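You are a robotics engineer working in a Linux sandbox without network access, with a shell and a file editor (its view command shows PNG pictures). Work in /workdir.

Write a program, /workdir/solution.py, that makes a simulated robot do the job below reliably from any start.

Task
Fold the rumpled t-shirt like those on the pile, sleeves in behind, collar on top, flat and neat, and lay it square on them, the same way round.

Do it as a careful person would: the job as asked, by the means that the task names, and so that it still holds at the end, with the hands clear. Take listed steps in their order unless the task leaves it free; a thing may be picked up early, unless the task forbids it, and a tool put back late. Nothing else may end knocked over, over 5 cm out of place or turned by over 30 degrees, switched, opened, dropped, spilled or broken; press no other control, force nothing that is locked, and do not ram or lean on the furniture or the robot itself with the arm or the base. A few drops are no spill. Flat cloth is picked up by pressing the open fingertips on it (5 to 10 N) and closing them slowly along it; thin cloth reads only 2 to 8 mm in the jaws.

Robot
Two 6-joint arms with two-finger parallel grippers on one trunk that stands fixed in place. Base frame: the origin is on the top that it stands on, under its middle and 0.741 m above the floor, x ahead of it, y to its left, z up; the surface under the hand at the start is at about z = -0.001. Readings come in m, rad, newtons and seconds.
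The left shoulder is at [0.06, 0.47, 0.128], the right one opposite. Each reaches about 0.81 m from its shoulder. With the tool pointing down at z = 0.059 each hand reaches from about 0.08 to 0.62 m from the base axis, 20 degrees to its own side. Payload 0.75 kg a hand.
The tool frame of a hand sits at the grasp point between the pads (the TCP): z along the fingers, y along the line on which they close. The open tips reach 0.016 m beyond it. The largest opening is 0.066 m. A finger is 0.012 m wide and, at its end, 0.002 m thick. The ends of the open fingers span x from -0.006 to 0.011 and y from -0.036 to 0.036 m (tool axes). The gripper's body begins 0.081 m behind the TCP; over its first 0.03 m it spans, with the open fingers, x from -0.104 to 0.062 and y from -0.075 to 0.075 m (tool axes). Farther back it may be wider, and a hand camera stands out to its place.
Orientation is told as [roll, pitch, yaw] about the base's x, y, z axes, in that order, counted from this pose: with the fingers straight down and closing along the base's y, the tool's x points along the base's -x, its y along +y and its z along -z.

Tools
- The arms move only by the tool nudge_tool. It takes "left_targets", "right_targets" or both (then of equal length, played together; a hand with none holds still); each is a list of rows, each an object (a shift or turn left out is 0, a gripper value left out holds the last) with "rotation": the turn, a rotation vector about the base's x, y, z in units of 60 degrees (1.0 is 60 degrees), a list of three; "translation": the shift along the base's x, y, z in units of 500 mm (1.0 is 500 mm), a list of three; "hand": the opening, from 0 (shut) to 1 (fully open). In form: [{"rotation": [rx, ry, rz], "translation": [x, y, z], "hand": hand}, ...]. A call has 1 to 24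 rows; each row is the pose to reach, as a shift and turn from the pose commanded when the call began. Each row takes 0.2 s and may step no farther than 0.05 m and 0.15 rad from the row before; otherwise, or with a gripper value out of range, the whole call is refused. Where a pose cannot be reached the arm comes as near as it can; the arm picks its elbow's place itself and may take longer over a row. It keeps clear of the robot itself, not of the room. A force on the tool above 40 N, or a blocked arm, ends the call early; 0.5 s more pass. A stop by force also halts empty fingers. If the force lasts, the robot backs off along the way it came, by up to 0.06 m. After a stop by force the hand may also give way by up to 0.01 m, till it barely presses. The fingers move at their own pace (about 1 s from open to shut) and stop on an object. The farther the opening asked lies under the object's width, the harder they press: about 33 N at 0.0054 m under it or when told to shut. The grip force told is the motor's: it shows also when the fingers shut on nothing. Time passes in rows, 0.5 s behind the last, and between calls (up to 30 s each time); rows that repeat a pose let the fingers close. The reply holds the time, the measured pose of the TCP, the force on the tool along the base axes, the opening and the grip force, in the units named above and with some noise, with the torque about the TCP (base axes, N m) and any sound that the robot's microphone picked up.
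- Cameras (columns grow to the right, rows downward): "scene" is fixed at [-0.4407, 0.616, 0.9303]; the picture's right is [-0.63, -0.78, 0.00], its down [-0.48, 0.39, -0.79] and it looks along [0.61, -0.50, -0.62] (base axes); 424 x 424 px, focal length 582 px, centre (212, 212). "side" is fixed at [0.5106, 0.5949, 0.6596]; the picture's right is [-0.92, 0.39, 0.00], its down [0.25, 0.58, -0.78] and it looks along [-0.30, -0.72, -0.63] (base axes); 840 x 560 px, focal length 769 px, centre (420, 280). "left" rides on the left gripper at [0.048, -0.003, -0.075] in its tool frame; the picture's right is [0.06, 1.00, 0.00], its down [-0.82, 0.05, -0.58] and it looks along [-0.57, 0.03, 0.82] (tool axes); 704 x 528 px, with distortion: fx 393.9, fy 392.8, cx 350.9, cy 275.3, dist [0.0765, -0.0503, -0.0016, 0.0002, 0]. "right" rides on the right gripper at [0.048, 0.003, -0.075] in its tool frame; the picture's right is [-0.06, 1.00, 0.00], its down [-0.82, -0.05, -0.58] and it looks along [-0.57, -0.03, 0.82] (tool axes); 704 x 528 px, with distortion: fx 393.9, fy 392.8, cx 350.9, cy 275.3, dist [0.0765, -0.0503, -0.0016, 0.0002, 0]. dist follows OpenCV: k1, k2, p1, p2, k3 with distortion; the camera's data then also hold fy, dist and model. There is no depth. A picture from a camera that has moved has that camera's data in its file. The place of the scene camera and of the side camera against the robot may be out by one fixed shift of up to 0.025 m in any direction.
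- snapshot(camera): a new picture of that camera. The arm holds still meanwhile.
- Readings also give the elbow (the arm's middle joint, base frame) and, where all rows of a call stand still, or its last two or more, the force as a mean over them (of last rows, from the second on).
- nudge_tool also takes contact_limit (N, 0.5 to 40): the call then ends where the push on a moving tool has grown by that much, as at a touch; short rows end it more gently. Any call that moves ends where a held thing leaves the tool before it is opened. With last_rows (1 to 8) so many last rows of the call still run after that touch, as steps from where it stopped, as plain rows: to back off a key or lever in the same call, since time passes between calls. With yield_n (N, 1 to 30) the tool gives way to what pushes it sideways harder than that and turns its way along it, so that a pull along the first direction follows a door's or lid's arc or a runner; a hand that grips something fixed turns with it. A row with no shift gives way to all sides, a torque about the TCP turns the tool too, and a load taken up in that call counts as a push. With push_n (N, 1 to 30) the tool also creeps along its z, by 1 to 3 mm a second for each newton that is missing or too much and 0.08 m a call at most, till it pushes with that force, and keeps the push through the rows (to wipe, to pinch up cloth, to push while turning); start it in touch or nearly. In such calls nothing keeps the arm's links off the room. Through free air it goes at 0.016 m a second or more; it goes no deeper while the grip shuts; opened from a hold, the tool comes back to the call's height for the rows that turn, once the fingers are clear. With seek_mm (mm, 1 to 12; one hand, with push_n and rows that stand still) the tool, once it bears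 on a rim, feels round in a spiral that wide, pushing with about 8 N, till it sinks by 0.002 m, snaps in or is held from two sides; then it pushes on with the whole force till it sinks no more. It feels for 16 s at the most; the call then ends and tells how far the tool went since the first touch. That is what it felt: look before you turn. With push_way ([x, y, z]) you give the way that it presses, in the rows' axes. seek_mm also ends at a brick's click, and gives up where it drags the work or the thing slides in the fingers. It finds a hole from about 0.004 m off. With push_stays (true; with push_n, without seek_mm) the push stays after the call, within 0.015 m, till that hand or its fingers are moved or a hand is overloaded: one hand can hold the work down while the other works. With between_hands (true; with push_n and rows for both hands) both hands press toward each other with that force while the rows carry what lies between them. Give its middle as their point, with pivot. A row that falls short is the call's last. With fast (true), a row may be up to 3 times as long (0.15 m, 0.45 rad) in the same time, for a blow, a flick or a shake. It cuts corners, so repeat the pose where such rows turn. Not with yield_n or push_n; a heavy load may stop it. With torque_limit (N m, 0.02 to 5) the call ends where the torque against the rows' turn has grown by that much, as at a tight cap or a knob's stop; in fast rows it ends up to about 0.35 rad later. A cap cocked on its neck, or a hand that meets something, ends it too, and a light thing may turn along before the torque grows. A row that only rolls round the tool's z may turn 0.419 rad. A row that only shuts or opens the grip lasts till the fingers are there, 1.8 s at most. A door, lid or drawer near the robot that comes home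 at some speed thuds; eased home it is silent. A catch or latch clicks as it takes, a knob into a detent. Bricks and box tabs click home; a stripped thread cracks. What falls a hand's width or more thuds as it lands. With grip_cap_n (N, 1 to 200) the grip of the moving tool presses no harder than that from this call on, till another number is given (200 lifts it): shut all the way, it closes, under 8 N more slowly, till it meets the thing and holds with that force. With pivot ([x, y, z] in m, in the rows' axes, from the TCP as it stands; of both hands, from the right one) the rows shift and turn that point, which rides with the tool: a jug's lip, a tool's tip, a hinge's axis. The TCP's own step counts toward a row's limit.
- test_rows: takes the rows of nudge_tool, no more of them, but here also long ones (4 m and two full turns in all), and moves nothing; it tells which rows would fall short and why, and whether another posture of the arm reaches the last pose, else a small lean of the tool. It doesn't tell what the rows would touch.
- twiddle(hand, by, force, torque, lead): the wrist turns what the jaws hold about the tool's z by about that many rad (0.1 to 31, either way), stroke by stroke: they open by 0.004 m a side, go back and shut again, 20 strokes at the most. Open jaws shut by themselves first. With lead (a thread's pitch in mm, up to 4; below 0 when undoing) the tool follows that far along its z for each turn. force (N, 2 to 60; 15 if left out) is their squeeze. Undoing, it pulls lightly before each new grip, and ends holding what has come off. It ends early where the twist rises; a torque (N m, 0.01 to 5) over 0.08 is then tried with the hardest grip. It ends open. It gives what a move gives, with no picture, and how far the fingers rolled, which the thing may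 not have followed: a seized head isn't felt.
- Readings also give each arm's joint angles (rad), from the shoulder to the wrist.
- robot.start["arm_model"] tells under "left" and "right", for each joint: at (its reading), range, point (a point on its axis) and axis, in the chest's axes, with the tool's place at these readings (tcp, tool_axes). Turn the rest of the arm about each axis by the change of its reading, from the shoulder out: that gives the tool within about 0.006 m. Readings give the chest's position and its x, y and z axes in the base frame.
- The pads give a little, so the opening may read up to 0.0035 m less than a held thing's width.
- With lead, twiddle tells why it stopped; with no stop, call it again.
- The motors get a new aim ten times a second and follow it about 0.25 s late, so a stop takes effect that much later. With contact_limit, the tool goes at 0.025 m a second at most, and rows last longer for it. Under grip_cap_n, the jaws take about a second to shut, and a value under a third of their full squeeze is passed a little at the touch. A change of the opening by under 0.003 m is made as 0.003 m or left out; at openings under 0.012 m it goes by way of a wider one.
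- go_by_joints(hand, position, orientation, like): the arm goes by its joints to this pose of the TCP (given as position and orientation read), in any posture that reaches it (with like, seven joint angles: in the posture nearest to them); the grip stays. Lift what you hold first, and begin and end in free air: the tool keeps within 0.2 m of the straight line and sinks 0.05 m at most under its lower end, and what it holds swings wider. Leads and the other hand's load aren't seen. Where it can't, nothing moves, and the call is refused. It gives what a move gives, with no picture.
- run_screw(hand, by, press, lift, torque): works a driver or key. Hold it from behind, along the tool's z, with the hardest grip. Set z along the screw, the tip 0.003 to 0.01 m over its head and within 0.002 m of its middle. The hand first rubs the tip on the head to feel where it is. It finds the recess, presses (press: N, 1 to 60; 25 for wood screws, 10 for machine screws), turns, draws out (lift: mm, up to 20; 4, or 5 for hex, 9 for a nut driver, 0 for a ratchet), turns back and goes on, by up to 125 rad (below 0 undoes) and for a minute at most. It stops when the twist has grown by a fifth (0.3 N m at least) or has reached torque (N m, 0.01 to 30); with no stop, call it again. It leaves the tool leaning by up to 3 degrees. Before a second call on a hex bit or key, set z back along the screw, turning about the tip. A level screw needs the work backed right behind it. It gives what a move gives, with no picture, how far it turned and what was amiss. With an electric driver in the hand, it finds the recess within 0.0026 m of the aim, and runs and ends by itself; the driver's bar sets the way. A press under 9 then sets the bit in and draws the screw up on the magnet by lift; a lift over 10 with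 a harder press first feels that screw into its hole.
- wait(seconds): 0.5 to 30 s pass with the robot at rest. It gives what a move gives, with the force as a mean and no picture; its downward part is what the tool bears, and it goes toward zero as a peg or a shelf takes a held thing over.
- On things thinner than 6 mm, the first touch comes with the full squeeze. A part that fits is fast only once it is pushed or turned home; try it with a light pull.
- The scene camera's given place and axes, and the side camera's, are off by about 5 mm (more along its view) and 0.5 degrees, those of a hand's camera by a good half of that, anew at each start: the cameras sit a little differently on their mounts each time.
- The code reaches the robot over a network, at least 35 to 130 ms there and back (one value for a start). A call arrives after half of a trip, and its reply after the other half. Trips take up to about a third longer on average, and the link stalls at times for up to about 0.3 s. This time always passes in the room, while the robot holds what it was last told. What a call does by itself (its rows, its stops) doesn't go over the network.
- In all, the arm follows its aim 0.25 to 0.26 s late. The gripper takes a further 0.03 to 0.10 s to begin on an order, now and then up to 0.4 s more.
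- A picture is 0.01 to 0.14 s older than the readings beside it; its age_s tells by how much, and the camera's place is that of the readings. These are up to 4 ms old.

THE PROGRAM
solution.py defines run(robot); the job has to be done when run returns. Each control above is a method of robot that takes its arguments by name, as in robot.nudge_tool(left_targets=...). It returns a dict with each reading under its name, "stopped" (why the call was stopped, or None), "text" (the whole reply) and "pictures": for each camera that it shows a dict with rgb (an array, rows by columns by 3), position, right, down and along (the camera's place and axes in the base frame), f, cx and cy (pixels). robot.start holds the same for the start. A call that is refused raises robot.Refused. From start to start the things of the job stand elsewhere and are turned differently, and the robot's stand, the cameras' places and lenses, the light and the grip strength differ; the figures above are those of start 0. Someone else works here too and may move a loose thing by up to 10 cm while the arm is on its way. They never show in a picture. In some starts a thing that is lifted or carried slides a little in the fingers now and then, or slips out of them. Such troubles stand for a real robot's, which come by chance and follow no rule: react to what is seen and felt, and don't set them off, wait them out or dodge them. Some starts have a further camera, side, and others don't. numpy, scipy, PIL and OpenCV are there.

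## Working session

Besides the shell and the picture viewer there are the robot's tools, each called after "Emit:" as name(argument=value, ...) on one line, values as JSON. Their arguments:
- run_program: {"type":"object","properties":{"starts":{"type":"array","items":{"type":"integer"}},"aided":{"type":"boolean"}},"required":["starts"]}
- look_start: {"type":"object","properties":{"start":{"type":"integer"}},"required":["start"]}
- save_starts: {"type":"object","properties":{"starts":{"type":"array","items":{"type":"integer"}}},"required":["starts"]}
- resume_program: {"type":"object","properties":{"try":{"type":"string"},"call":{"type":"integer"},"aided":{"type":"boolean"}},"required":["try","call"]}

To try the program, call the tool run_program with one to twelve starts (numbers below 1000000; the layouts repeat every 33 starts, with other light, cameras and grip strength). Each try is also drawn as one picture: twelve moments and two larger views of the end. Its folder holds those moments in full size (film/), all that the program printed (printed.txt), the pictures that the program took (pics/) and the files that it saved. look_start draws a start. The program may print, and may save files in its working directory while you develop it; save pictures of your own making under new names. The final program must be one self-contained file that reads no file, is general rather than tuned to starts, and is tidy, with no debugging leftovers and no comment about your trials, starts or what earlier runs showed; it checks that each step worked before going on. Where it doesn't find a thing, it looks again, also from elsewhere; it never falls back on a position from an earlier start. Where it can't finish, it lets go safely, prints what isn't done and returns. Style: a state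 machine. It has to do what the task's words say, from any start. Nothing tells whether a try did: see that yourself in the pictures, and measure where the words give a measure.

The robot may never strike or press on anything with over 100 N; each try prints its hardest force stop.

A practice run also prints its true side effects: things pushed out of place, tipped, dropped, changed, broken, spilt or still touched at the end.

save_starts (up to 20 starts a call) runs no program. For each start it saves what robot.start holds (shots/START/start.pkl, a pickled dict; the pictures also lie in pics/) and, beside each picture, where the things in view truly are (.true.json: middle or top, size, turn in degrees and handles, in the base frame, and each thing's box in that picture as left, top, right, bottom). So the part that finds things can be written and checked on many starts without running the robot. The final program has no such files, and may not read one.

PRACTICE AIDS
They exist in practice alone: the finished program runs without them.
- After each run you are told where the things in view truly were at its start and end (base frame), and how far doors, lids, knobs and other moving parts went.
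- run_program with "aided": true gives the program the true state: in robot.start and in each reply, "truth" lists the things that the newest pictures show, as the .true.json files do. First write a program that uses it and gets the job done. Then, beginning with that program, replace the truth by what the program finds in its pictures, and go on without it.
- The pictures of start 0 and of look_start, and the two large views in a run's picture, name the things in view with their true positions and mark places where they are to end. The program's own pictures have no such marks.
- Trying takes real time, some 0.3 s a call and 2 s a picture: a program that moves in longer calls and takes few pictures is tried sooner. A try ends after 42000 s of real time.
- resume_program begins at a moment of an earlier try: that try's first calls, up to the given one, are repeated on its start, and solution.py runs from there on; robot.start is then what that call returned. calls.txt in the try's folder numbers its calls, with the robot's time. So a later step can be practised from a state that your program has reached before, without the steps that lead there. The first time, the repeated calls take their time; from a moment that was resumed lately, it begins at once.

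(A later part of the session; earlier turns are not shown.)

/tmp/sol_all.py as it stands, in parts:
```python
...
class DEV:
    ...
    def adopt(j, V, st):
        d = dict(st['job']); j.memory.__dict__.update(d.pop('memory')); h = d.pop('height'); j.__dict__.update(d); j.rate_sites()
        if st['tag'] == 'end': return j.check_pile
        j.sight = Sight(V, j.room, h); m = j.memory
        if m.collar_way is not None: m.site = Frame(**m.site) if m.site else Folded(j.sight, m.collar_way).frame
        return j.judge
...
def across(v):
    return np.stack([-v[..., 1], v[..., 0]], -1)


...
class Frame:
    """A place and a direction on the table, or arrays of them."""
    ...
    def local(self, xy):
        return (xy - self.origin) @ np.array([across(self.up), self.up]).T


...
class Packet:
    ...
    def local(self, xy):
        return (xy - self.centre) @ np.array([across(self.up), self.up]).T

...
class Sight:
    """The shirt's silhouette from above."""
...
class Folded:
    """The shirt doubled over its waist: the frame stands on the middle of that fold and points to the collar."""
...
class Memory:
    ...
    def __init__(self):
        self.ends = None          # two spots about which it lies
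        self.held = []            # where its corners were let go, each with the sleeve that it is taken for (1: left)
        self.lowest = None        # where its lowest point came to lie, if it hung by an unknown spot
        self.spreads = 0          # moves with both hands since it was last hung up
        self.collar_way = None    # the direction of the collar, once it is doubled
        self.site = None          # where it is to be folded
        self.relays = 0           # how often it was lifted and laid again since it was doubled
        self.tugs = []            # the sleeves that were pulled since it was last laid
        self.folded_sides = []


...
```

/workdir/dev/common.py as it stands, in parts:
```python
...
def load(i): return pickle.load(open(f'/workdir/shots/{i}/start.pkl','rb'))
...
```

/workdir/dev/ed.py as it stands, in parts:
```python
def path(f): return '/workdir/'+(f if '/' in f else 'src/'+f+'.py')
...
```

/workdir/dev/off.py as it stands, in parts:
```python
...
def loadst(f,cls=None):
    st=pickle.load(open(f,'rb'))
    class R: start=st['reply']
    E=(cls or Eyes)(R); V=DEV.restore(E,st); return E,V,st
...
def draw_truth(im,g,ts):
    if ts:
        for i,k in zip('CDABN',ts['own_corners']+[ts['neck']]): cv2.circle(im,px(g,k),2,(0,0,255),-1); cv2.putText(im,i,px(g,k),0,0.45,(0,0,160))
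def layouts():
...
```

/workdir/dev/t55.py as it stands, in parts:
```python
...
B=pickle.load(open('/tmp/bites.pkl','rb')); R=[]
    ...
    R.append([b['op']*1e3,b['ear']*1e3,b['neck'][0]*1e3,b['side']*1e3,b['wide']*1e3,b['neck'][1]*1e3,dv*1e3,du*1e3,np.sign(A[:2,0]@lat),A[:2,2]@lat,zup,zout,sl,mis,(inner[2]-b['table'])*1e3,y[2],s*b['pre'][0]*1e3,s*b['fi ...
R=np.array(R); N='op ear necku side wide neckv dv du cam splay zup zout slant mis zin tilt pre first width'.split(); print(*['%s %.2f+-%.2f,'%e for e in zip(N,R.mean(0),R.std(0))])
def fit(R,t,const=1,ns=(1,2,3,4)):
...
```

```bash
cd /workdir/dev; cat > c3.py <<'E'
from off import *
# cache Folded of all doubled states
c='/tmp/folds.pkl'; out=pickle.load(open(c,'rb')) if os.path.exists(c) else {}
for run in sys.argv[1:]:
  for f in sorted(glob.glob(f'/workdir/runs/{run}_start*/st*.pkl')):
    key=f.split('runs/')[1].replace('_start',' ').replace('/st',':')[:-4]
    if key in out: continue
    st=pickle.load(open(f,'rb')); m=st['job']['memory']
    if m['collar_way'] is None: continue
    E,V,st=loadst(f)
    try: F=Folded(Sight(V,E.room,st['job']['height']),m['collar_way'])
    except Trouble: continue
    T=st['truth']; out[key]=dict(u=F.u,v=F.v,frame=F.frame.__dict__,width=F.width,sides=m['folded_sides'],tugs=m['tugs'],neck=T and F.frame.local(np.array(T['neck'][:2])),own=T and F.frame.local(np.array(T['own_corners'])[:,:2]))
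pickle.dump(out,open(c,'wb')); print(len(out))
E
time python c3.py 080 082 087; cat > t58.py <<'E'
from off import *
D=pickle.load(open('/tmp/folds.pkl','rb')); row=[]; err={0:[],1:[],2:[]}
def collar(u,v):
    def top(x): return np.array([v[abs(u-a)<0.003].max(initial=0) for a in x])
    c=np.arange(-0.04,0.0401,0.001)+(0); s=sum(2*top(c+k*0.052)-top(c+k*0.035)-np.maximum(top(c+k*0.069),top(c+k*0.052)-0.015) for k in (1,-1))
    return c[ndimage.gaussian_filter1d(s,2).argmax()]
for k,d in D.items():
    n=len(d['sides'])
    if n==0 and not d['tugs']: row=[]
    if n!=1: e=collar(d['u'],d['v']); err[n].append(e-d['neck'][0]); row.append('%s%.0f(%.0f)'%('P'*(n==2),d['neck'][0]*1e3,e*1e3))
    if n==0: hem='hem %.0f dv %.0f'%(d['own'][:2,0].mean()*1e3,np.diff(d['own'][:2,1])[0]*1e3)
    if n==2: print(k,row[0],*row[-2:],hem,d['sides'][0],end=' | ')
for n in (0,2): print(n,np.mean(err[n])*1e3,np.std(err[n])*1e3)
E
python t58.py
```

```text
237
080 34:09 -5(-5) -6(-4) P-16(-14) hem -4 dv 1 1 | 080 50:08 3(-1) 3(-1) P11(6) hem 3 dv -9 -1 | 080 51:08 1(-1) -0(0) P-2(2) hem -8 dv 5 -1 | 080 52:08 -0(0) -1(-1) P1(2) hem 2 dv -2 -1 | 080 54:08 -2(-1) -2(-1) P-4(-4) hem -1 dv 3 -1 | 080 56:07 -7(-1) -7(2) P-8(-6) hem -4 dv -2 -1 | 080 59:10 12(10) 10(8) P27(23) hem 1 dv -4 -1 | 080 61:08 5(6) 2(3) P12(14) hem -2 dv 4 1 | 080 63:07 -8(-8) 1(0) P-6(-5) hem 17 dv -15 -1 | 080 65:07 5(0) 5(1) P8(5) hem 1 dv 2 -1 | 080 68:08 3(-6) -0(0) P1(-2) hem 1 dv -4 -1 | 080 76:11 -5(-10) -8(-10) P-17(-21) hem 3 dv -14 1 | 082 36:07 2(-3) 2(-1) P14(11) hem 4 dv -4 -1 | 082 37:07 -3(1) -2(2) P3(5) hem -7 dv 11 -1 | 082 39:07 2(-5) 0(-2) P13(12) hem -1 dv -0 -1 | 082 41:11 14(5) 11(2) P16(1) hem -9 dv 13 -1 | 082 42:09 3(-3) 1(0) P7(2) hem 1 dv -2 -1 | 082 44:07 2(-1) 3(1) P-10(-14) hem 1 dv -1 -1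 | 082 45:07 -6(-3) -5(-2) P-5(-3) hem -2 dv 1 -1 | 082 47:07 1(2) 2(2) P7(8) hem -1 dv 3 -1 | 082 48:08 -4(-7) -5(-7) P-10(-14) hem 7 dv -12 1 | 082 49:07 3(0) 2(1) P4(1) hem 5 dv -7 -1 | 082 55:09 4(-8) 1(-7) P4(-10) hem 2 dv 4 -1 | 082 73:08 34(7) 34(7) P52(-19) hem -84 dv 82 1 | 082 73:19 6(-1) 5(0) P6(-5) hem 14 dv -4 -1 | 087 101:07 -6(-4) -10(-7) P5(6) hem -6 dv 6 -1 | 087 101:26 -3(-1) -5(-1) P1(3) hem -3 dv -12 -1 | 087 106:08 8(1) 7(-2) P7(0) hem 6 dv 2 1 | 087 109:11 -6(-3) -6(-3) P-6(-4) hem -5 dv 0 1 | 087 109:24 -10(-7) -8(-4) P-8(-3) hem 5 dv 19 1 | 087 57:10 2(3) 1(3) P10(9) hem -4 dv -5 1 | 087 58:23 -1(-3) -1(-3) P-7(-10) hem 1 dv 2 1 | 087 60:08 2(3) 2(1) P10(8) hem 2 dv 0 -1 | 087 60:28 6(5) 4(4) P0(-1) hem -2 dv 0 1 | 087 64:07 3(3) 3(2) P15(14) hem -2 dv -0 -1 | 087 78:08 3(0) 1(5) P-10(-15) hem -27 dv 3 -1 | 087 79:07 1(5) 5(6) P17(17) hem -1 dv 1 -1 | 087 79:21 5(7) 10(11) P23(20) hem 1 dv 1 -1 | 087 85:07 -3(-6) -1(-3) P-10(-13) hem 4 dv -3 -1 | 087 85:23 4(1) 4(4) P18(18) hem -8 dv 8 -1 | 087 92:09 1(26) -3(-6) P-12(-17) hem -1 dv -2 -1 | 087 92:22 -6(-5) -5(-7) P-9(-10) hem 10 dv -21 -1 | 087 92:31 -0(-4) 1(-2) P-4(-7) hem -3 dv -7 -1 | 087 95:10 -4(-8) -5(-9) P-6(-7) hem 2 dv -9 -1 | 087 95:19 5(22) 5(-10) P4(-12) hem -1 dv -17 -1 | 087 95:28 4(-1) 4(1) P-3(-5) hem -7 dv -13 -1 | 0 -1.2047443350140237 5.716243650201337
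2 -3.8611717556879195 10.92076539771877
real	0m46.540s
user	0m42.541s
sys	0m1.611s
```

```bash
cd /workdir/dev && cat > t59.py <<'E'
from off import *
D=pickle.load(open('/tmp/folds.pkl','rb')); L=list(D.items()); R=[]
for i,(k,d) in enumerate(L):
    if len(d['sides'])!=2 or abs(d['neck'][0])>0.04 or (sys.argv[1:] and k[:3] not in sys.argv[1:]): continue
    h,m=L[i-2][1],L[i-1][1]; H,M,P=(Frame(**x['frame']) for x in (h,m,d)); s=d['sides'][0]
    def edge(x,X,sg,v0): u,v=H.local(X(x['u'],x['v'])).T; return (sg*u[abs(v-v0)<0.008]).max()*1e3
    R.append([s*d['neck'][0]*1e3,s*h['neck'][0]*1e3,s*H.local(M(*m['neck']))[0]*1e3,s*H.local(P(*d['neck']))[0]*1e3,s*H.local(P.origin)[0]*1e3,s*220*(M.up@across(H.up)),s*220*(P.up@across(H.up))]+[edge(m,M,s,v) for v in (0.02,0.1,0.17)]+[edge(d,P,s,v) for v in (0.02,0.1,0.17)]+[edge(d,P,-s,v) for v in (0.02,0.1,0.17)])
R=np.array(R); np.set_printoptions(precision=1); print('pre  half  neck1 neck2 origin rotM rotP | first@1 | first@2 | second',R.mean(0),R.std(0),np.corrcoef(R.T)[0],np.corrcoef(R.T)[5],sep='\n')
E
python t59.py
```

```text
pre  half  neck1 neck2 origin rotM rotP | first@1 | first@2 | second
[-3.6 -1.2  4.3 -2.   3.4  5.1 -1.6 86.9 87.3 81.4 84.8 85.6 78.1 78.4 76.8 71. ]
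[10.   4.7  6.   7.6  5.9  2.6  7.9  3.9  3.7  4.2  5.7  6.2  6.   7.3  7.3  7.3]
[ 1.   0.7  0.6  0.5 -0.4 -0.3 -0.5 -0.4 -0.1  0.1 -0.2 -0.1  0.1  0.5  0.4  0.3]
[-0.3 -0.3 -0.2 -0.3 -0.4  1.   0.4 -0.  -0.4 -0.6 -0.3 -0.5 -0.6  0.4  0.3  0.2]
```

```bash
cd /workdir/dev && cat ../src/g_place.py; cat > t60.py <<'E'
exec(open('t55.py').read().split('def fit')[0].replace("; print(*['%s %.2f+-%.2f,'%e for e in zip(N,R.mean(0),R.std(0))])",""))
D=(R[::2]-R[1::2])/2
def est(b,lo,hi):
    F=Frame(**b['frame']); u,v=F.local(b['outline']).T; s=np.sign(F.local(b['tr'][0,:2])[0]); L=np.percentile(v,98)
    return s*1e3*np.median([(u[abs(v-x)<0.004].max()+u[abs(v-x)<0.004].min())/2 for x in L-np.arange(lo,hi,0.005)])
for name,e in [('truth',D[:,N.index('pre')])]+[((lo,hi),np.array([est(b,lo,hi) for b in B[::2]])) for lo,hi in ((0.01,0.02),(0.015,0.03),(0.02,0.05),(0.03,0.08),(0.02,0.15))]:
    X=np.c_[e,D[:,N.index('dv')],D[:,N.index('mis')]]; w=np.linalg.lstsq(X,D[:,2],rcond=None)[0]; print(name,e.std().round(1),(e-D[:,N.index('pre')]).std().round(1),w.round(2),np.std(D[:,2]-X@w).round(1))
E
python t60.py
```

```text
# ---------------------------------------------------------------- where to work

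MAP_HEIGHTS = (0.01, 0.15, 0.3, 0.45, 0.55)
HOPELESS = 12.0


class ReachMap:
    """How hard it is for an arm to bring its fingertips to each place."""

    def __init__(self, arm, room):
        self.grid = Grid(*WORK_AREA, 0.02)
        tips = np.array([at(self.grid.points(), room.table + z) for z in MAP_HEIGHTS]).reshape(-1, 3)
        facing = rot_z(arm.bearing(tips))
        weight = np.where(tips[:, 2] < 0.1, 1.5, 0.1)
        cost = np.full(len(tips), HOPELESS)
        hopeful = (norm(tips - arm.shoulder) < FULL_REACH + HAND + TIP) & (norm((tips - arm.shoulder)[:, :2]) > 0.15)
        for lean in 1.3 * LEANS[norm(LEANS) < 1.4]:
            for yaw in (0.0, np.pi / 2, -np.pi / 2):
                k = np.flatnonzero(hopeful & (cost > weight * norm(lean) ** 2 + 0.03))
                attitude = rot(at(lean, 0)) @ tool_axes(yaw)
                k = k[norm(tips[k] - (HAND + TIP) * facing[k] @ attitude[:, 2] - arm.shoulder) < FULL_REACH]
                strain = postures(arm, tips[k], facing[k] @ attitude, room)[2]
                cost[k] = np.minimum(cost[k], strain + weight[k] * norm(lean) ** 2)
        self.cost = cost.reshape((-1,) + self.grid.shape)

    def __call__(self, xy, height=0.0):
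        return self.grid.sample(self.cost[abs(np.subtract(MAP_HEIGHTS, height)).argmin()], xy)


def within_reach(spots, height, home, hand, longest=0.78):
    """Draw the spots that are too far for a hand towards `home`."""
    for _ in range(24):
        far = norm(at(spots, height) - LEFT_SHOULDER * (1, hand, 1)) > longest
        spots = spots + 0.007 * far[..., None] * unit(home - spots)
    return spots


def shortfall(gap, wanted, scale):
    return (np.maximum(wanted - gap, 0) / scale) ** 2


class Sites:
    """Rates places to lay the shirt. A site's origin is where the hands let go; the cloth trails along its `up`.

    `side` is 1 where the left hand works on the left as seen along `up`, else -1."""

    def __init__(self, arms, room):
        self.room = room
        self.maps = {arm.side: ReachMap(arm, room) for arm in arms}
        self.grid = Grid(*WORK_AREA, 0.005)
        xy = self.grid.points()
        edge, plate, pile = room.on_table(xy), room.off_plates(xy), room.pile.outside(xy)
        self.beyond = shortfall(edge, 0.02, 0.035)
        self.uneven = (shortfall(pile, 0.035, 0.025) + 0.15 * (plate < 0) + shortfall(room.off_turrets(xy), 0.025, 0.03)
                       + shortfall(norm(xy) - POST_FOOT, 0.025, 0.014) + shortfall(room.free(xy), 0.1, 0.25) * (edge > 0))
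        self.cramped = shortfall(edge, 0.035, 0.025) + shortfall(plate, 0.025, 0.025) + shortfall(pile, 0.05, 0.03)
        spots = Grid((-0.3, -0.6), (0.66, 0.6), 0.015).points().reshape(-1, 2)
        spots = spots[room.free(spots) > 0]
        ups = way(np.radians(np.arange(0, 360, 7.5)))
        frames = Frame(np.repeat(spots, len(ups), 0), np.tile(ups, (len(spots), 1)))
        self.frames = frames[room.free(frames(0, 0.13)) > 0.02]

    def ground(self, outline, frames, overhang=1.0):
        """How badly a shape, given by half its outline, would lie; `overhang` weighs the table's edge."""
        points = [(s * u, v) for u, v in spaced(outline, 0.05) for s in np.linspace(-1, 1, 3 + int(u / 0.03))]
        layer = self.uneven + overhang * self.beyond
        bumps = np.array([self.grid.sample(layer, frames(u, v)) for u, v in points])
        return 0.5 * bumps.max(0) + 3 * bumps.mean(0)

    def leeway(self, outline, direction, wanted):
        """How far an outline can slide in a direction before it comes too near to anything."""
        steps, room = np.linspace(0, wanted, 18), self.room
        places = outline + steps[:, None, None] * direction
        gaps = np.min([room.on_table(places) + 0.012, room.pile.outside(places) - 0.014,
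                       norm(places) - POST_FOOT - 0.01, room.off_turrets(places) - 0.012], 2)
        blocked = (gaps < np.minimum(gaps[:, :1] - 0.003, 0)).any(0)
        return steps[blocked.argmax() - 1]

    def pull(self, outline, grip, direction, wanted):
        """The best shift, about in a direction, for an outline that is pulled at `grip` and is to be pinched there again."""
        turns, shares = np.array(list(product((0, 0.25, -0.25, 0.5, -0.5), (1, 0.75, 0.5)))).T
        lengths = shares * [self.leeway(outline, way(heading(direction) + turn), wanted) for turn in turns]
        shifts = lengths[:, None] * way(heading(direction) + turns)
        cramped = np.minimum(self.pinch(grip + shifts, 1), self.pinch(grip + shifts, -1))
        return shifts[np.argmax(lengths * (1 - 1.5 * turns ** 2) - 0.02 * cramped)]

    def pinch(self, xy, hand):
        return self.maps[hand](xy) + self.grid.sample(self.cramped, xy)

    def pinch_two(self, left, right):
        return self.pinch(left, 1) + self.pinch(right, -1) + self.crossing(left, right)

    @staticmethod
    def crossing(left, right):
        """Tells against hands that have changed sides, or have the post in front of them."""
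        apart = left - right
        passing = right[..., 0] - right[..., 1] * apart[..., 0] / np.maximum(apart[..., 1], 0.01)
        behind = (left[..., 1] > 0) & (right[..., 1] < 0) & (passing < 0)
        return shortfall(apart[..., 1] + 0.6 * abs(apart[..., 0]), 0.14, 0.08) + HOPELESS * behind

    def stroke(self, frames, half_width, drop, side, leniency):
        """How hard it is to lay cloth with both hands; they may start about `leniency` short of where they should."""
        cost = 0
        for v, z in ((drop + 0.04, drop + 0.05), (drop / 2, 0.6 * drop), (0, 0)):
            cost += self.crossing(frames(side * half_width, v), frames(-side * half_width, v))
            for hand in (1, -1):
                wanted = frames(hand * side * half_width, v)
                spot = within_reach(wanted, z, frames(hand * side * half_width, 0), hand) if v > drop else wanted
                cost += self.maps[hand](spot, z) + (norm(spot - wanted) / leniency) ** 2
        return cost

    def shortlist(self, cost):
        best = np.argsort(cost)[:12000]
        return self.frames[best], cost[best]

    @staticmethod
    def best(frames, cost, count=5):
        """The best sites that differ from each other, with their costs."""
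        found = []
        for _ in range(count):
            k = cost.argmin()
            found.append((frames[k], cost[k]))
            alike = norm(frames.origin - frames.origin[k]) + 0.15 * norm(frames.up - frames.up[k]) < 0.04
            cost = np.where(alike, np.inf, cost)
        return found

    @lru_cache(None)
    def for_strip(self, hand, next_hand):
        """Sites for the shirt held by one corner in `hand`, where `next_hand` is to take that corner."""
        frames = self.frames
        cost = sum(self.maps[hand](frames(0, v), z) for v, z in ((0.56, 0.55), (0.3, 0.35), (0, 0)))
        for u, v in ((0.06, 0.44), (-0.08, 0.46)):
            cost += 0.5 * self.pinch_two(*(frames.origin, frames(u, v))[::next_hand])
        frames, cost = self.shortlist(cost)
        cost += self.ground([(0.02, 0), (0.06, 0.15), (0.1, 0.35), (0.1, 0.48)], frames)
        return self.best(frames, cost + 0.5 * self.ground([(0.06, 0.52), (0.03, 0.56)], frames))

    @lru_cache(None)
    def for_spread(self, side):
        """Sites for the shirt held by two far corners, where its waist is to be pinched next."""
        frames = self.frames
        cost = self.stroke(frames, SPAN / 2, SLEEVE[1], side, 0.09)
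        cost += self.pinch_two(*(frames(s * side * HEM[0], SLEEVE[1] - WAIST) for s in (1, -1)))
        frames, cost = self.shortlist(cost)
        cost += self.ground([(0.235, -0.005), (0.19, 0.07), (0.16, 0.07), (0.16, 0.17)], frames)
        return self.best(frames, cost + self.ground([(0.16, 0.2), (0.16, 0.33)], frames, overhang=0.03))

    @lru_cache(None)
    def for_folding(self, side):
        """Sites for the shirt held by its waist, to be folded there."""
        frames = self.frames
        cost = self.stroke(frames, HEM[0], PACKET_LENGTH, side, 0.025)
        for u, v in ((SPAN / 2, SLEEVE[1] - WAIST), (0.07, 0.015)):
            cost += self.pinch_two(frames(side * u, v), frames(-side * u, v))
        frames, cost = self.shortlist(cost)
        shape = [(0.16, -0.005), (0.16, 0.05), (0.235, 0.115), (0.16, 0.16), (0.16, 0.2), (0.05, 0.225)]
        return self.best(frames, cost + self.ground(shape, frames), 10)


truth 9.9 0.0 [ 0.71  5.53 21.69] 12.5
(0.01, 0.02) 6.7 6.5 [ 1.18  4.91 22.54] 11.7
(0.015, 0.03) 6.9 7.1 [ 1.11  4.96 24.49] 11.5
(0.02, 0.05) 6.8 7.4 [ 1.08  5.14 24.9 ] 11.5
(0.03, 0.08) 6.3 7.6 [ 1.13  5.2  25.26] 11.6
(0.02, 0.15) 5.4 8.1 [ 1.16  5.29 25.83] 12.0
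```

```bash
cd /workdir; wc -l src/*.py
```

```text
   256 src/a_base.py
   303 src/b_vision.py
   150 src/c_motion.py
   221 src/d_hands.py
    94 src/dev.py
   127 src/e_look.py
   289 src/f_shirt.py
   159 src/g_place.py
   133 src/h_tracks.py
   387 src/i_job.py
  2119 total
```

```bash
cd /workdir; cat src/dev.py src/a_base.py
```

```text
import os
os.environ['OPENBLAS_NUM_THREADS'] = '1'
import pickle, time, numpy as np
np.set_printoptions(precision=3, suppress=True, linewidth=200)
class DEV:
    t0 = time.time(); n = 0; truth = None; k = 0; quiet = False
    @staticmethod
    def log(*a):
        if DEV.quiet: return
        if os.environ.get('OFFLINE'): return print(*a)
        with open('log.txt', 'a') as f: print(f'[{time.time()-DEV.t0:.0f} c{DEV.n}]', *a, file=f)
    @staticmethod
    def call(rig, batch, options):
        r = rig.reply
        extra = [l for l in r['text'].split('\n') if not l.startswith(('left_', 'right_', 'chest', 'time_s'))]
        with open('moves.txt', 'a') as f:
            print(f'[{time.time()-DEV.t0:.0f} c{DEV.n}] t', r['time_s'], len(next(iter(batch.values()))), options, *[f"| {a.name[0]} {a.commanded[0]} err {np.round(1e3*(np.array(r[a.name+'_position'])-a.commanded[0]))} F {r[a.name+'_wrist_force']} op {a.hand:.2f} {r[a.name+'_opening']} {r[a.name+'_finger_force']}" for a in batch], *extra, file=f)
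    @staticmethod
    def save(name, obj):
        if os.environ.get('OFFLINE'): return
        with open(name + '.pkl', 'wb') as f: pickle.dump(obj, f)
    @staticmethod
    def views(views):
        import cv2
        return [({k: (cv2.imencode('.png', v)[1] if k == 'rgb' else v) for k, v in w.picture.items()}, w.arm.name, w.joints, w.arm.offsets, w.arm.mount) for w in views]
    @staticmethod
    def shots(rig, arms):
        for a in arms: rig.robot.snapshot(camera=a if isinstance(a, str) else a.name)
    @staticmethod
    def hover(now, before, changed):
        import cv2
        t = (now.seen * (2.0 * now.red - 1))[10:-10, 10:-10].astype('f4'); s = cv2.matchTemplate((2.0 * before - 1).astype('f4'), t, cv2.TM_CCORR)
        s -= 6 * np.hypot(*(np.indices(s.shape) - 10)); DEV.log('hover shift mm', 2 * (np.array(np.unravel_index(s.argmax(), s.shape)) - 10), 'changed cm2', changed.sum() * 0.04)
    @staticmethod
    def mark(rig, tag, views=None, **more):
        DEV.k += 1
        st = dict(n=DEV.n, tag=tag, room=rig.room.__dict__ | {'pile': rig.room.pile and rig.room.pile.__dict__}, arms=[a.__dict__ for a in rig.arms], reply={k: v for k, v in rig.reply.items() if k != 'pictures'}, truth=DEV.truth, views=views and DEV.views(views), **more)
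        DEV.save(f'st{DEV.k:02d}', st); DEV.log('MARK', DEV.k, tag, 't', rig.reply['time_s'])
    @staticmethod
    def restore(rig, st):
        rig.room.__dict__.update(st['room']); p = Packet.__new__(Packet); p.__dict__.update(st['room']['pile']); rig.room.pile = p
        for a, d in zip(rig.arms, st['arms']): a.__dict__.update(d)
        rig.reply = st['reply']; DEV.truth = st['truth']; DEV.n = st['n']
        import cv2
        return [View(dict(p, rgb=cv2.imdecode(p['rgb'], 1)), rig.arms[n == 'right'], q) for p, n, q, _, _ in st['views'] or []]
    @staticmethod
    def resume(rig):
        import glob
        if not rig.robot.start['time_s']: return None, None
        for f in sorted(glob.glob('/workdir/runs/*_start' + os.getcwd().split('_start')[-1].split('_')[0] + '/st*.pkl'))[::-1]:
            st = pickle.load(open(f, 'rb'))
            if abs(st['reply']['time_s'] - rig.robot.start['time_s']) < 0.15:
                DEV.k = int(f[-6:-4]); V = DEV.restore(rig, st); DEV.log('resumed', f); return V, st
        raise RuntimeError('no state at %s' % rig.robot.start['time_s'])
    stop_at = None; max_moves = 32; forced = 1
    @staticmethod
    def force(): DEV.forced -= 1; return DEV.forced >= 0
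    @staticmethod
    def job(j): return dict(memory=dict(j.memory.__dict__, site=j.memory.site and j.memory.site.__dict__), height=j.sight and j.sight.height, **{k: getattr(j, k) for k in ('moves', 'hangs')})
    @staticmethod
    def adopt(j, V, st):
        d = dict(st['job']); j.memory.__dict__.update(d.pop('memory')); h = d.pop('height'); j.__dict__.update(d); j.rate_sites()
        if st['tag'] == 'end': return j.check_pile
        j.sight = Sight(V, j.room, h); m = j.memory
        if m.collar_way is not None: m.site = Frame(**m.site) if m.site else Folded(j.sight, m.collar_way).frame
        return j.judge
    @staticmethod
    def first_state(j):
        V, st = DEV.resume(j)
        return st and DEV.adopt(j, V, st)
    @staticmethod
    def enough(j): return j.moves > DEV.max_moves
    @staticmethod
    def plan(plan, cost):
        DEV.log('plan', round(cost, 2), plan and [(r.arm.name, round(float(r.cost), 2), r.hold.track[0, :2], r.hold.track[-1, :2], len(r.joints)) for r in plan])
        if os.environ.get('OFFLINE') and plan: DEV.last = plan; raise StopAsyncIteration
        if plan: DEV.save(f'plan{DEV.k:02d}', [(r.arm.name, r.hold.inward, r.hold.track, r.joints) for r in plan])
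    class Spy:
        def __init__(s, robot):
            s._r = robot; s.start = robot.start; s.Refused = robot.Refused; s._see(robot.start)
        def _see(s, r):
            for t in r.get('truth') or []:
                if t['name'] == 'red t-shirt': DEV.truth = t
        def __getattr__(s, k):
            def f(**kw):
                r = getattr(s._r, k)(**kw); DEV.n += 1; s._see(r); return r
            return f
    @staticmethod
    def guard(f):
        def g(robot):
            try: f(DEV.Spy(robot))
            except Exception:
                import traceback; DEV.log('CRASH', traceback.format_exc()); print('CRASH')
        return g
from contextlib import suppress
from functools import lru_cache
from itertools import product

import cv2
import numpy as np
from scipy import ndimage
from scipy.optimize import least_squares
from scipy.spatial.transform import Rotation

cv2.setNumThreads(1)

# ---------------------------------------------------------------- geometry

UP = np.array([0.0, 0.0, 1.0])


def rot_about(k, angle):
    matrix = np.zeros(np.shape(angle) + (3, 3))
    i, j = (k + 1) % 3, (k + 2) % 3
    matrix[..., k, k] = 1
    matrix[..., i, i] = matrix[..., j, j] = np.cos(angle)
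    matrix[..., j, i] = np.sin(angle)
    matrix[..., i, j] = -matrix[..., j, i]
    return matrix


def rot_x(angle):
    return rot_about(0, angle)


def rot_y(angle):
    return rot_about(1, angle)


def rot_z(angle):
    return rot_about(2, angle)


def rot(vector):
    return Rotation.from_rotvec(vector).as_matrix()


def rotvec(matrix):
    return Rotation.from_matrix(matrix).as_rotvec()


def norm(v):
    return np.sqrt(np.einsum("...i,...i", v, v))


def unit(v):
    v = np.asarray(v, float)
    return v / (norm(v)[..., None] + 1e-12)


def heading(v):
    return np.arctan2(v[..., 1], v[..., 0])


def way(angle):
    return np.stack([np.cos(angle), np.sin(angle)], -1)


def across(v):
    return np.stack([-v[..., 1], v[..., 0]], -1)


def wrap(angle):
    return (angle + np.pi) % (2 * np.pi) - np.pi


def at(xy, z):
    xy = np.asarray(xy, float)
    return np.stack(np.broadcast_arrays(xy[..., 0], xy[..., 1], z), -1)


def tool_axes(yaw, lean=0.0):
    """Fingers down, closing across `yaw`, their tips swung towards `yaw` by `lean`."""
    return rot_z(yaw) @ rot_y(np.pi - lean)


class Frame:
    """A place and a direction on the table, or arrays of them."""

    def __init__(self, origin, up):
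        self.origin, self.up = np.asarray(origin, float), np.asarray(up, float)

    def __call__(self, u, v):
        return self.origin + np.asarray(u)[..., None] * across(self.up) + np.asarray(v)[..., None] * self.up

    def __getitem__(self, k):
        return Frame(self.origin[k], self.up[k])

    def local(self, xy):
        return (xy - self.origin) @ np.array([across(self.up), self.up]).T


# ---------------------------------------------------------------- the arms

LEFT_SHOULDER = np.array([0.06, 0.47, 0.128])
UPPER_ARM, FOREARM, HAND, UPPER_ARM_BEND = 0.3059, 0.3, 0.1998, 0.1958
JOINT_LOW = np.array([-2.96, -1.73, 0.12, -2.0, 0.12, -2.9])
JOINT_HIGH = np.array([2.96, 1.16, 3.0, 2.0, 2.1, 2.9])
TIP = 0.016
FULL_REACH = 0.603
PUSH_DEPTH = 0.004
FULL_OPENING = 0.066
CAMERA_PLACE = np.array([0.048, 0.0, -0.075])
CAMERA_TILT = 0.61
ROW_STEP, ROW_TURN, MAX_ROWS = 0.048, 0.145, 24
# Spheres (x, y, z, radius) in tool axes that wrap the hand.
HAND_SPHERES = np.array([
    [0, 0, -0.035, 0.022], [0, 0.048, -0.1, 0.036], [0, -0.048, -0.1, 0.036],
    [-0.082, 0, -0.108, 0.038], [0.045, 0, -0.085, 0.022], [0, 0, -0.15, 0.04],
    [0, 0, -0.2, 0.04]])
ARM_RADII = np.r_[HAND_SPHERES[:, 3], np.full(6, 0.036)]


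def pose_of(reply, name):
    turn = Rotation.from_euler("xyz", reply[name + "_orientation"]).as_matrix()
    return np.array(reply[name + "_position"], float), turn @ tool_axes(0.0)


class Arm:
    """One arm. Joints and poses are the true ones: the readings plus the fitted offsets."""

    def __init__(self, name, side):
        self.name, self.side = name, side
        self.shoulder = LEFT_SHOULDER * (1, side, 1)
        self.offsets = np.zeros(6)
        self.mount = np.zeros(6)
        self.joints = None
        self.commanded = None
        self.anchored = False
        self.hand = 1.0

    def read_joints(self, reply):
        q, s = reply[self.name + "_joint angles"], -self.side
        return np.array([s * q[0], q[1], q[3], s * q[4], q[5], s * q[6]])

    def links(self, q):
        waist, upper, bend, twist, tilt, roll = np.moveaxis(q, -1, 0)
        elbow = self.shoulder + UPPER_ARM * (rot_z(waist) @ rot_y(upper + UPPER_ARM_BEND))[..., 2]
        forearm = rot_z(waist) @ rot_y(upper + bend)
        return elbow, elbow + FOREARM * forearm[..., 2], forearm @ rot_z(twist) @ rot_y(tilt) @ rot_z(roll)

    def forward(self, q):
        _, wrist, axes = self.links(q)
        return wrist + HAND * axes[..., 2], axes

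    def solve(self, place, axes):
        """The joints for poses of the tool, and which of the poses are in reach."""
        wrist = place - HAND * axes[..., 2] - self.shoulder
        reach = np.clip(norm(wrist), 0.12, FULL_REACH)
        waist, slope = heading(wrist), np.arctan2(norm(wrist[..., :2]), wrist[..., 2])
        gap = UPPER_ARM ** 2 - FOREARM ** 2
        upper = slope - np.arccos((reach ** 2 + gap) / (2 * UPPER_ARM * reach)) - UPPER_ARM_BEND
        fore = slope + np.arccos((reach ** 2 - gap) / (2 * FOREARM * reach))
        m = rot_y(-fore) @ rot_z(-waist) @ axes
        q = np.stack([waist, upper, fore - upper, np.arctan2(m[..., 1, 2], m[..., 0, 2]),
                      np.arccos(np.clip(m[..., 2, 2], -1, 1)), np.arctan2(m[..., 2, 1], -m[..., 2, 0])], -1)
        return q, (reach == norm(wrist)) & (q > JOINT_LOW).all(-1) & (q < JOINT_HIGH).all(-1)

    def inverse(self, place, axes):
        q, reached = self.solve(place, axes)
        return q if reached else None

    def spheres(self, q):
        elbow, wrist, axes = self.links(q)
        hand = wrist[..., None, :] + (HAND_SPHERES[:, :3] + HAND * UP) @ np.swapaxes(axes, -1, -2)
        forearm = elbow[..., None, :] + np.linspace(0, 0.85, 6)[:, None] * (wrist - elbow)[..., None, :]
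        return np.concatenate([hand, forearm], -2)

    def bearing(self, xy):
        return heading(np.asarray(xy)[..., :2] - self.shoulder[:2])

    @property
    def pose(self):
        return self.forward(self.joints)


class Rig:
    """Both arms behind the robot's controls."""

    def __init__(self, robot):
        self.robot, self.reply = robot, robot.start
        self.left, self.right = Arm("left", 1), Arm("right", -1)
        self.arms = (self.left, self.right)
        for arm in self.arms:
            self.adopt_reading(arm)

    def adopt_reading(self, arm):
        arm.commanded, arm.anchored = pose_of(self.reply, arm.name), False
        arm.joints = arm.read_joints(self.reply) + arm.offsets

    def anchor(self, arm):
        """Command the present pose absolutely, so that the base of the relative rows is known."""
        place, axes = arm.commanded
        angles = Rotation.from_matrix(axes @ tool_axes(0.0).T).as_euler("xyz")
        try:
            self.reply = self.robot.go_by_joints(hand=arm.name, position=place.tolist(), orientation=angles.tolist())
        except self.robot.Refused:
            return
        arm.anchored = True

    def measured(self, arm):
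        return arm.forward(arm.read_joints(self.reply) + arm.offsets)

    def opening(self, arm):
        return self.reply[arm.name + "_opening"]

    def play(self, paths, **options):
        """Run rows of (joints, opening) for each arm. Tells whether they ran to their end."""
        rows = {arm: [] for arm in paths}
        last = {arm: arm.commanded for arm in paths}
        for step in zip(*paths.values()):
            goals = {arm: arm.forward(q - arm.offsets) for arm, (q, _) in zip(paths, step)}
            shifts = {arm: (p - last[arm][0], rotvec(r @ last[arm][1].T)) for arm, (p, r) in goals.items()}
            parts = 1 + int(max(max(norm(d) / 0.0495, norm(t) / 0.149) for d, t in shifts.values()))
            for arm, (_, hand) in zip(paths, step):
                (p, r), (d, t) = last[arm], shifts[arm]
                rows[arm] += [(p + f * d, rot(f * t) @ r, hand) for f in np.arange(1, parts + 1) / parts]
            last = goals
        for end in reversed(range(len(next(iter(rows.values()))), 0, -MAX_ROWS)):
            batch = {arm: rows[arm][max(end - MAX_ROWS, 0):end] for arm in rows}
            targets = {arm.name + "_targets": [
                {"translation": ((p - arm.commanded[0]) / 0.5).tolist(),
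                 "rotation": (rotvec(r @ arm.commanded[1].T) / np.radians(60)).tolist(),
                 "hand": float(hand)} for p, r, hand in batch[arm]] for arm in batch}
            self.reply = self.robot.nudge_tool(**targets, **options)
            for arm in batch:
                arm.commanded, arm.hand = batch[arm][-1][:2], batch[arm][-1][2]
            DEV.call(self, batch, options)  #DEV
            if self.reply["stopped"] or max(norm(pose_of(self.reply, arm.name)[0] - arm.commanded[0]) for arm in batch) > 0.055:
                for arm in batch:
                    self.adopt_reading(arm)
                return False
        for arm in paths:
            arm.joints = paths[arm][-1][0]
            if "push_n" in options:
                self.follow_creep(arm)
        return True

    def follow_creep(self, arm):
        """A push leaves the commanded pose a little under the surface that it met."""
        place, axes = arm.commanded
        place = at(place, pose_of(self.reply, arm.name)[0][2] - PUSH_DEPTH)
        arm.commanded, arm.anchored = (place, axes), False
        arm.joints = arm.solve(place, axes)[0] + arm.offsets

    def snapshot(self, arm):
        picture = self.robot.snapshot(camera=arm.name)["pictures"][arm.name]
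        return View(picture, arm, arm.read_joints(self.reply))
```

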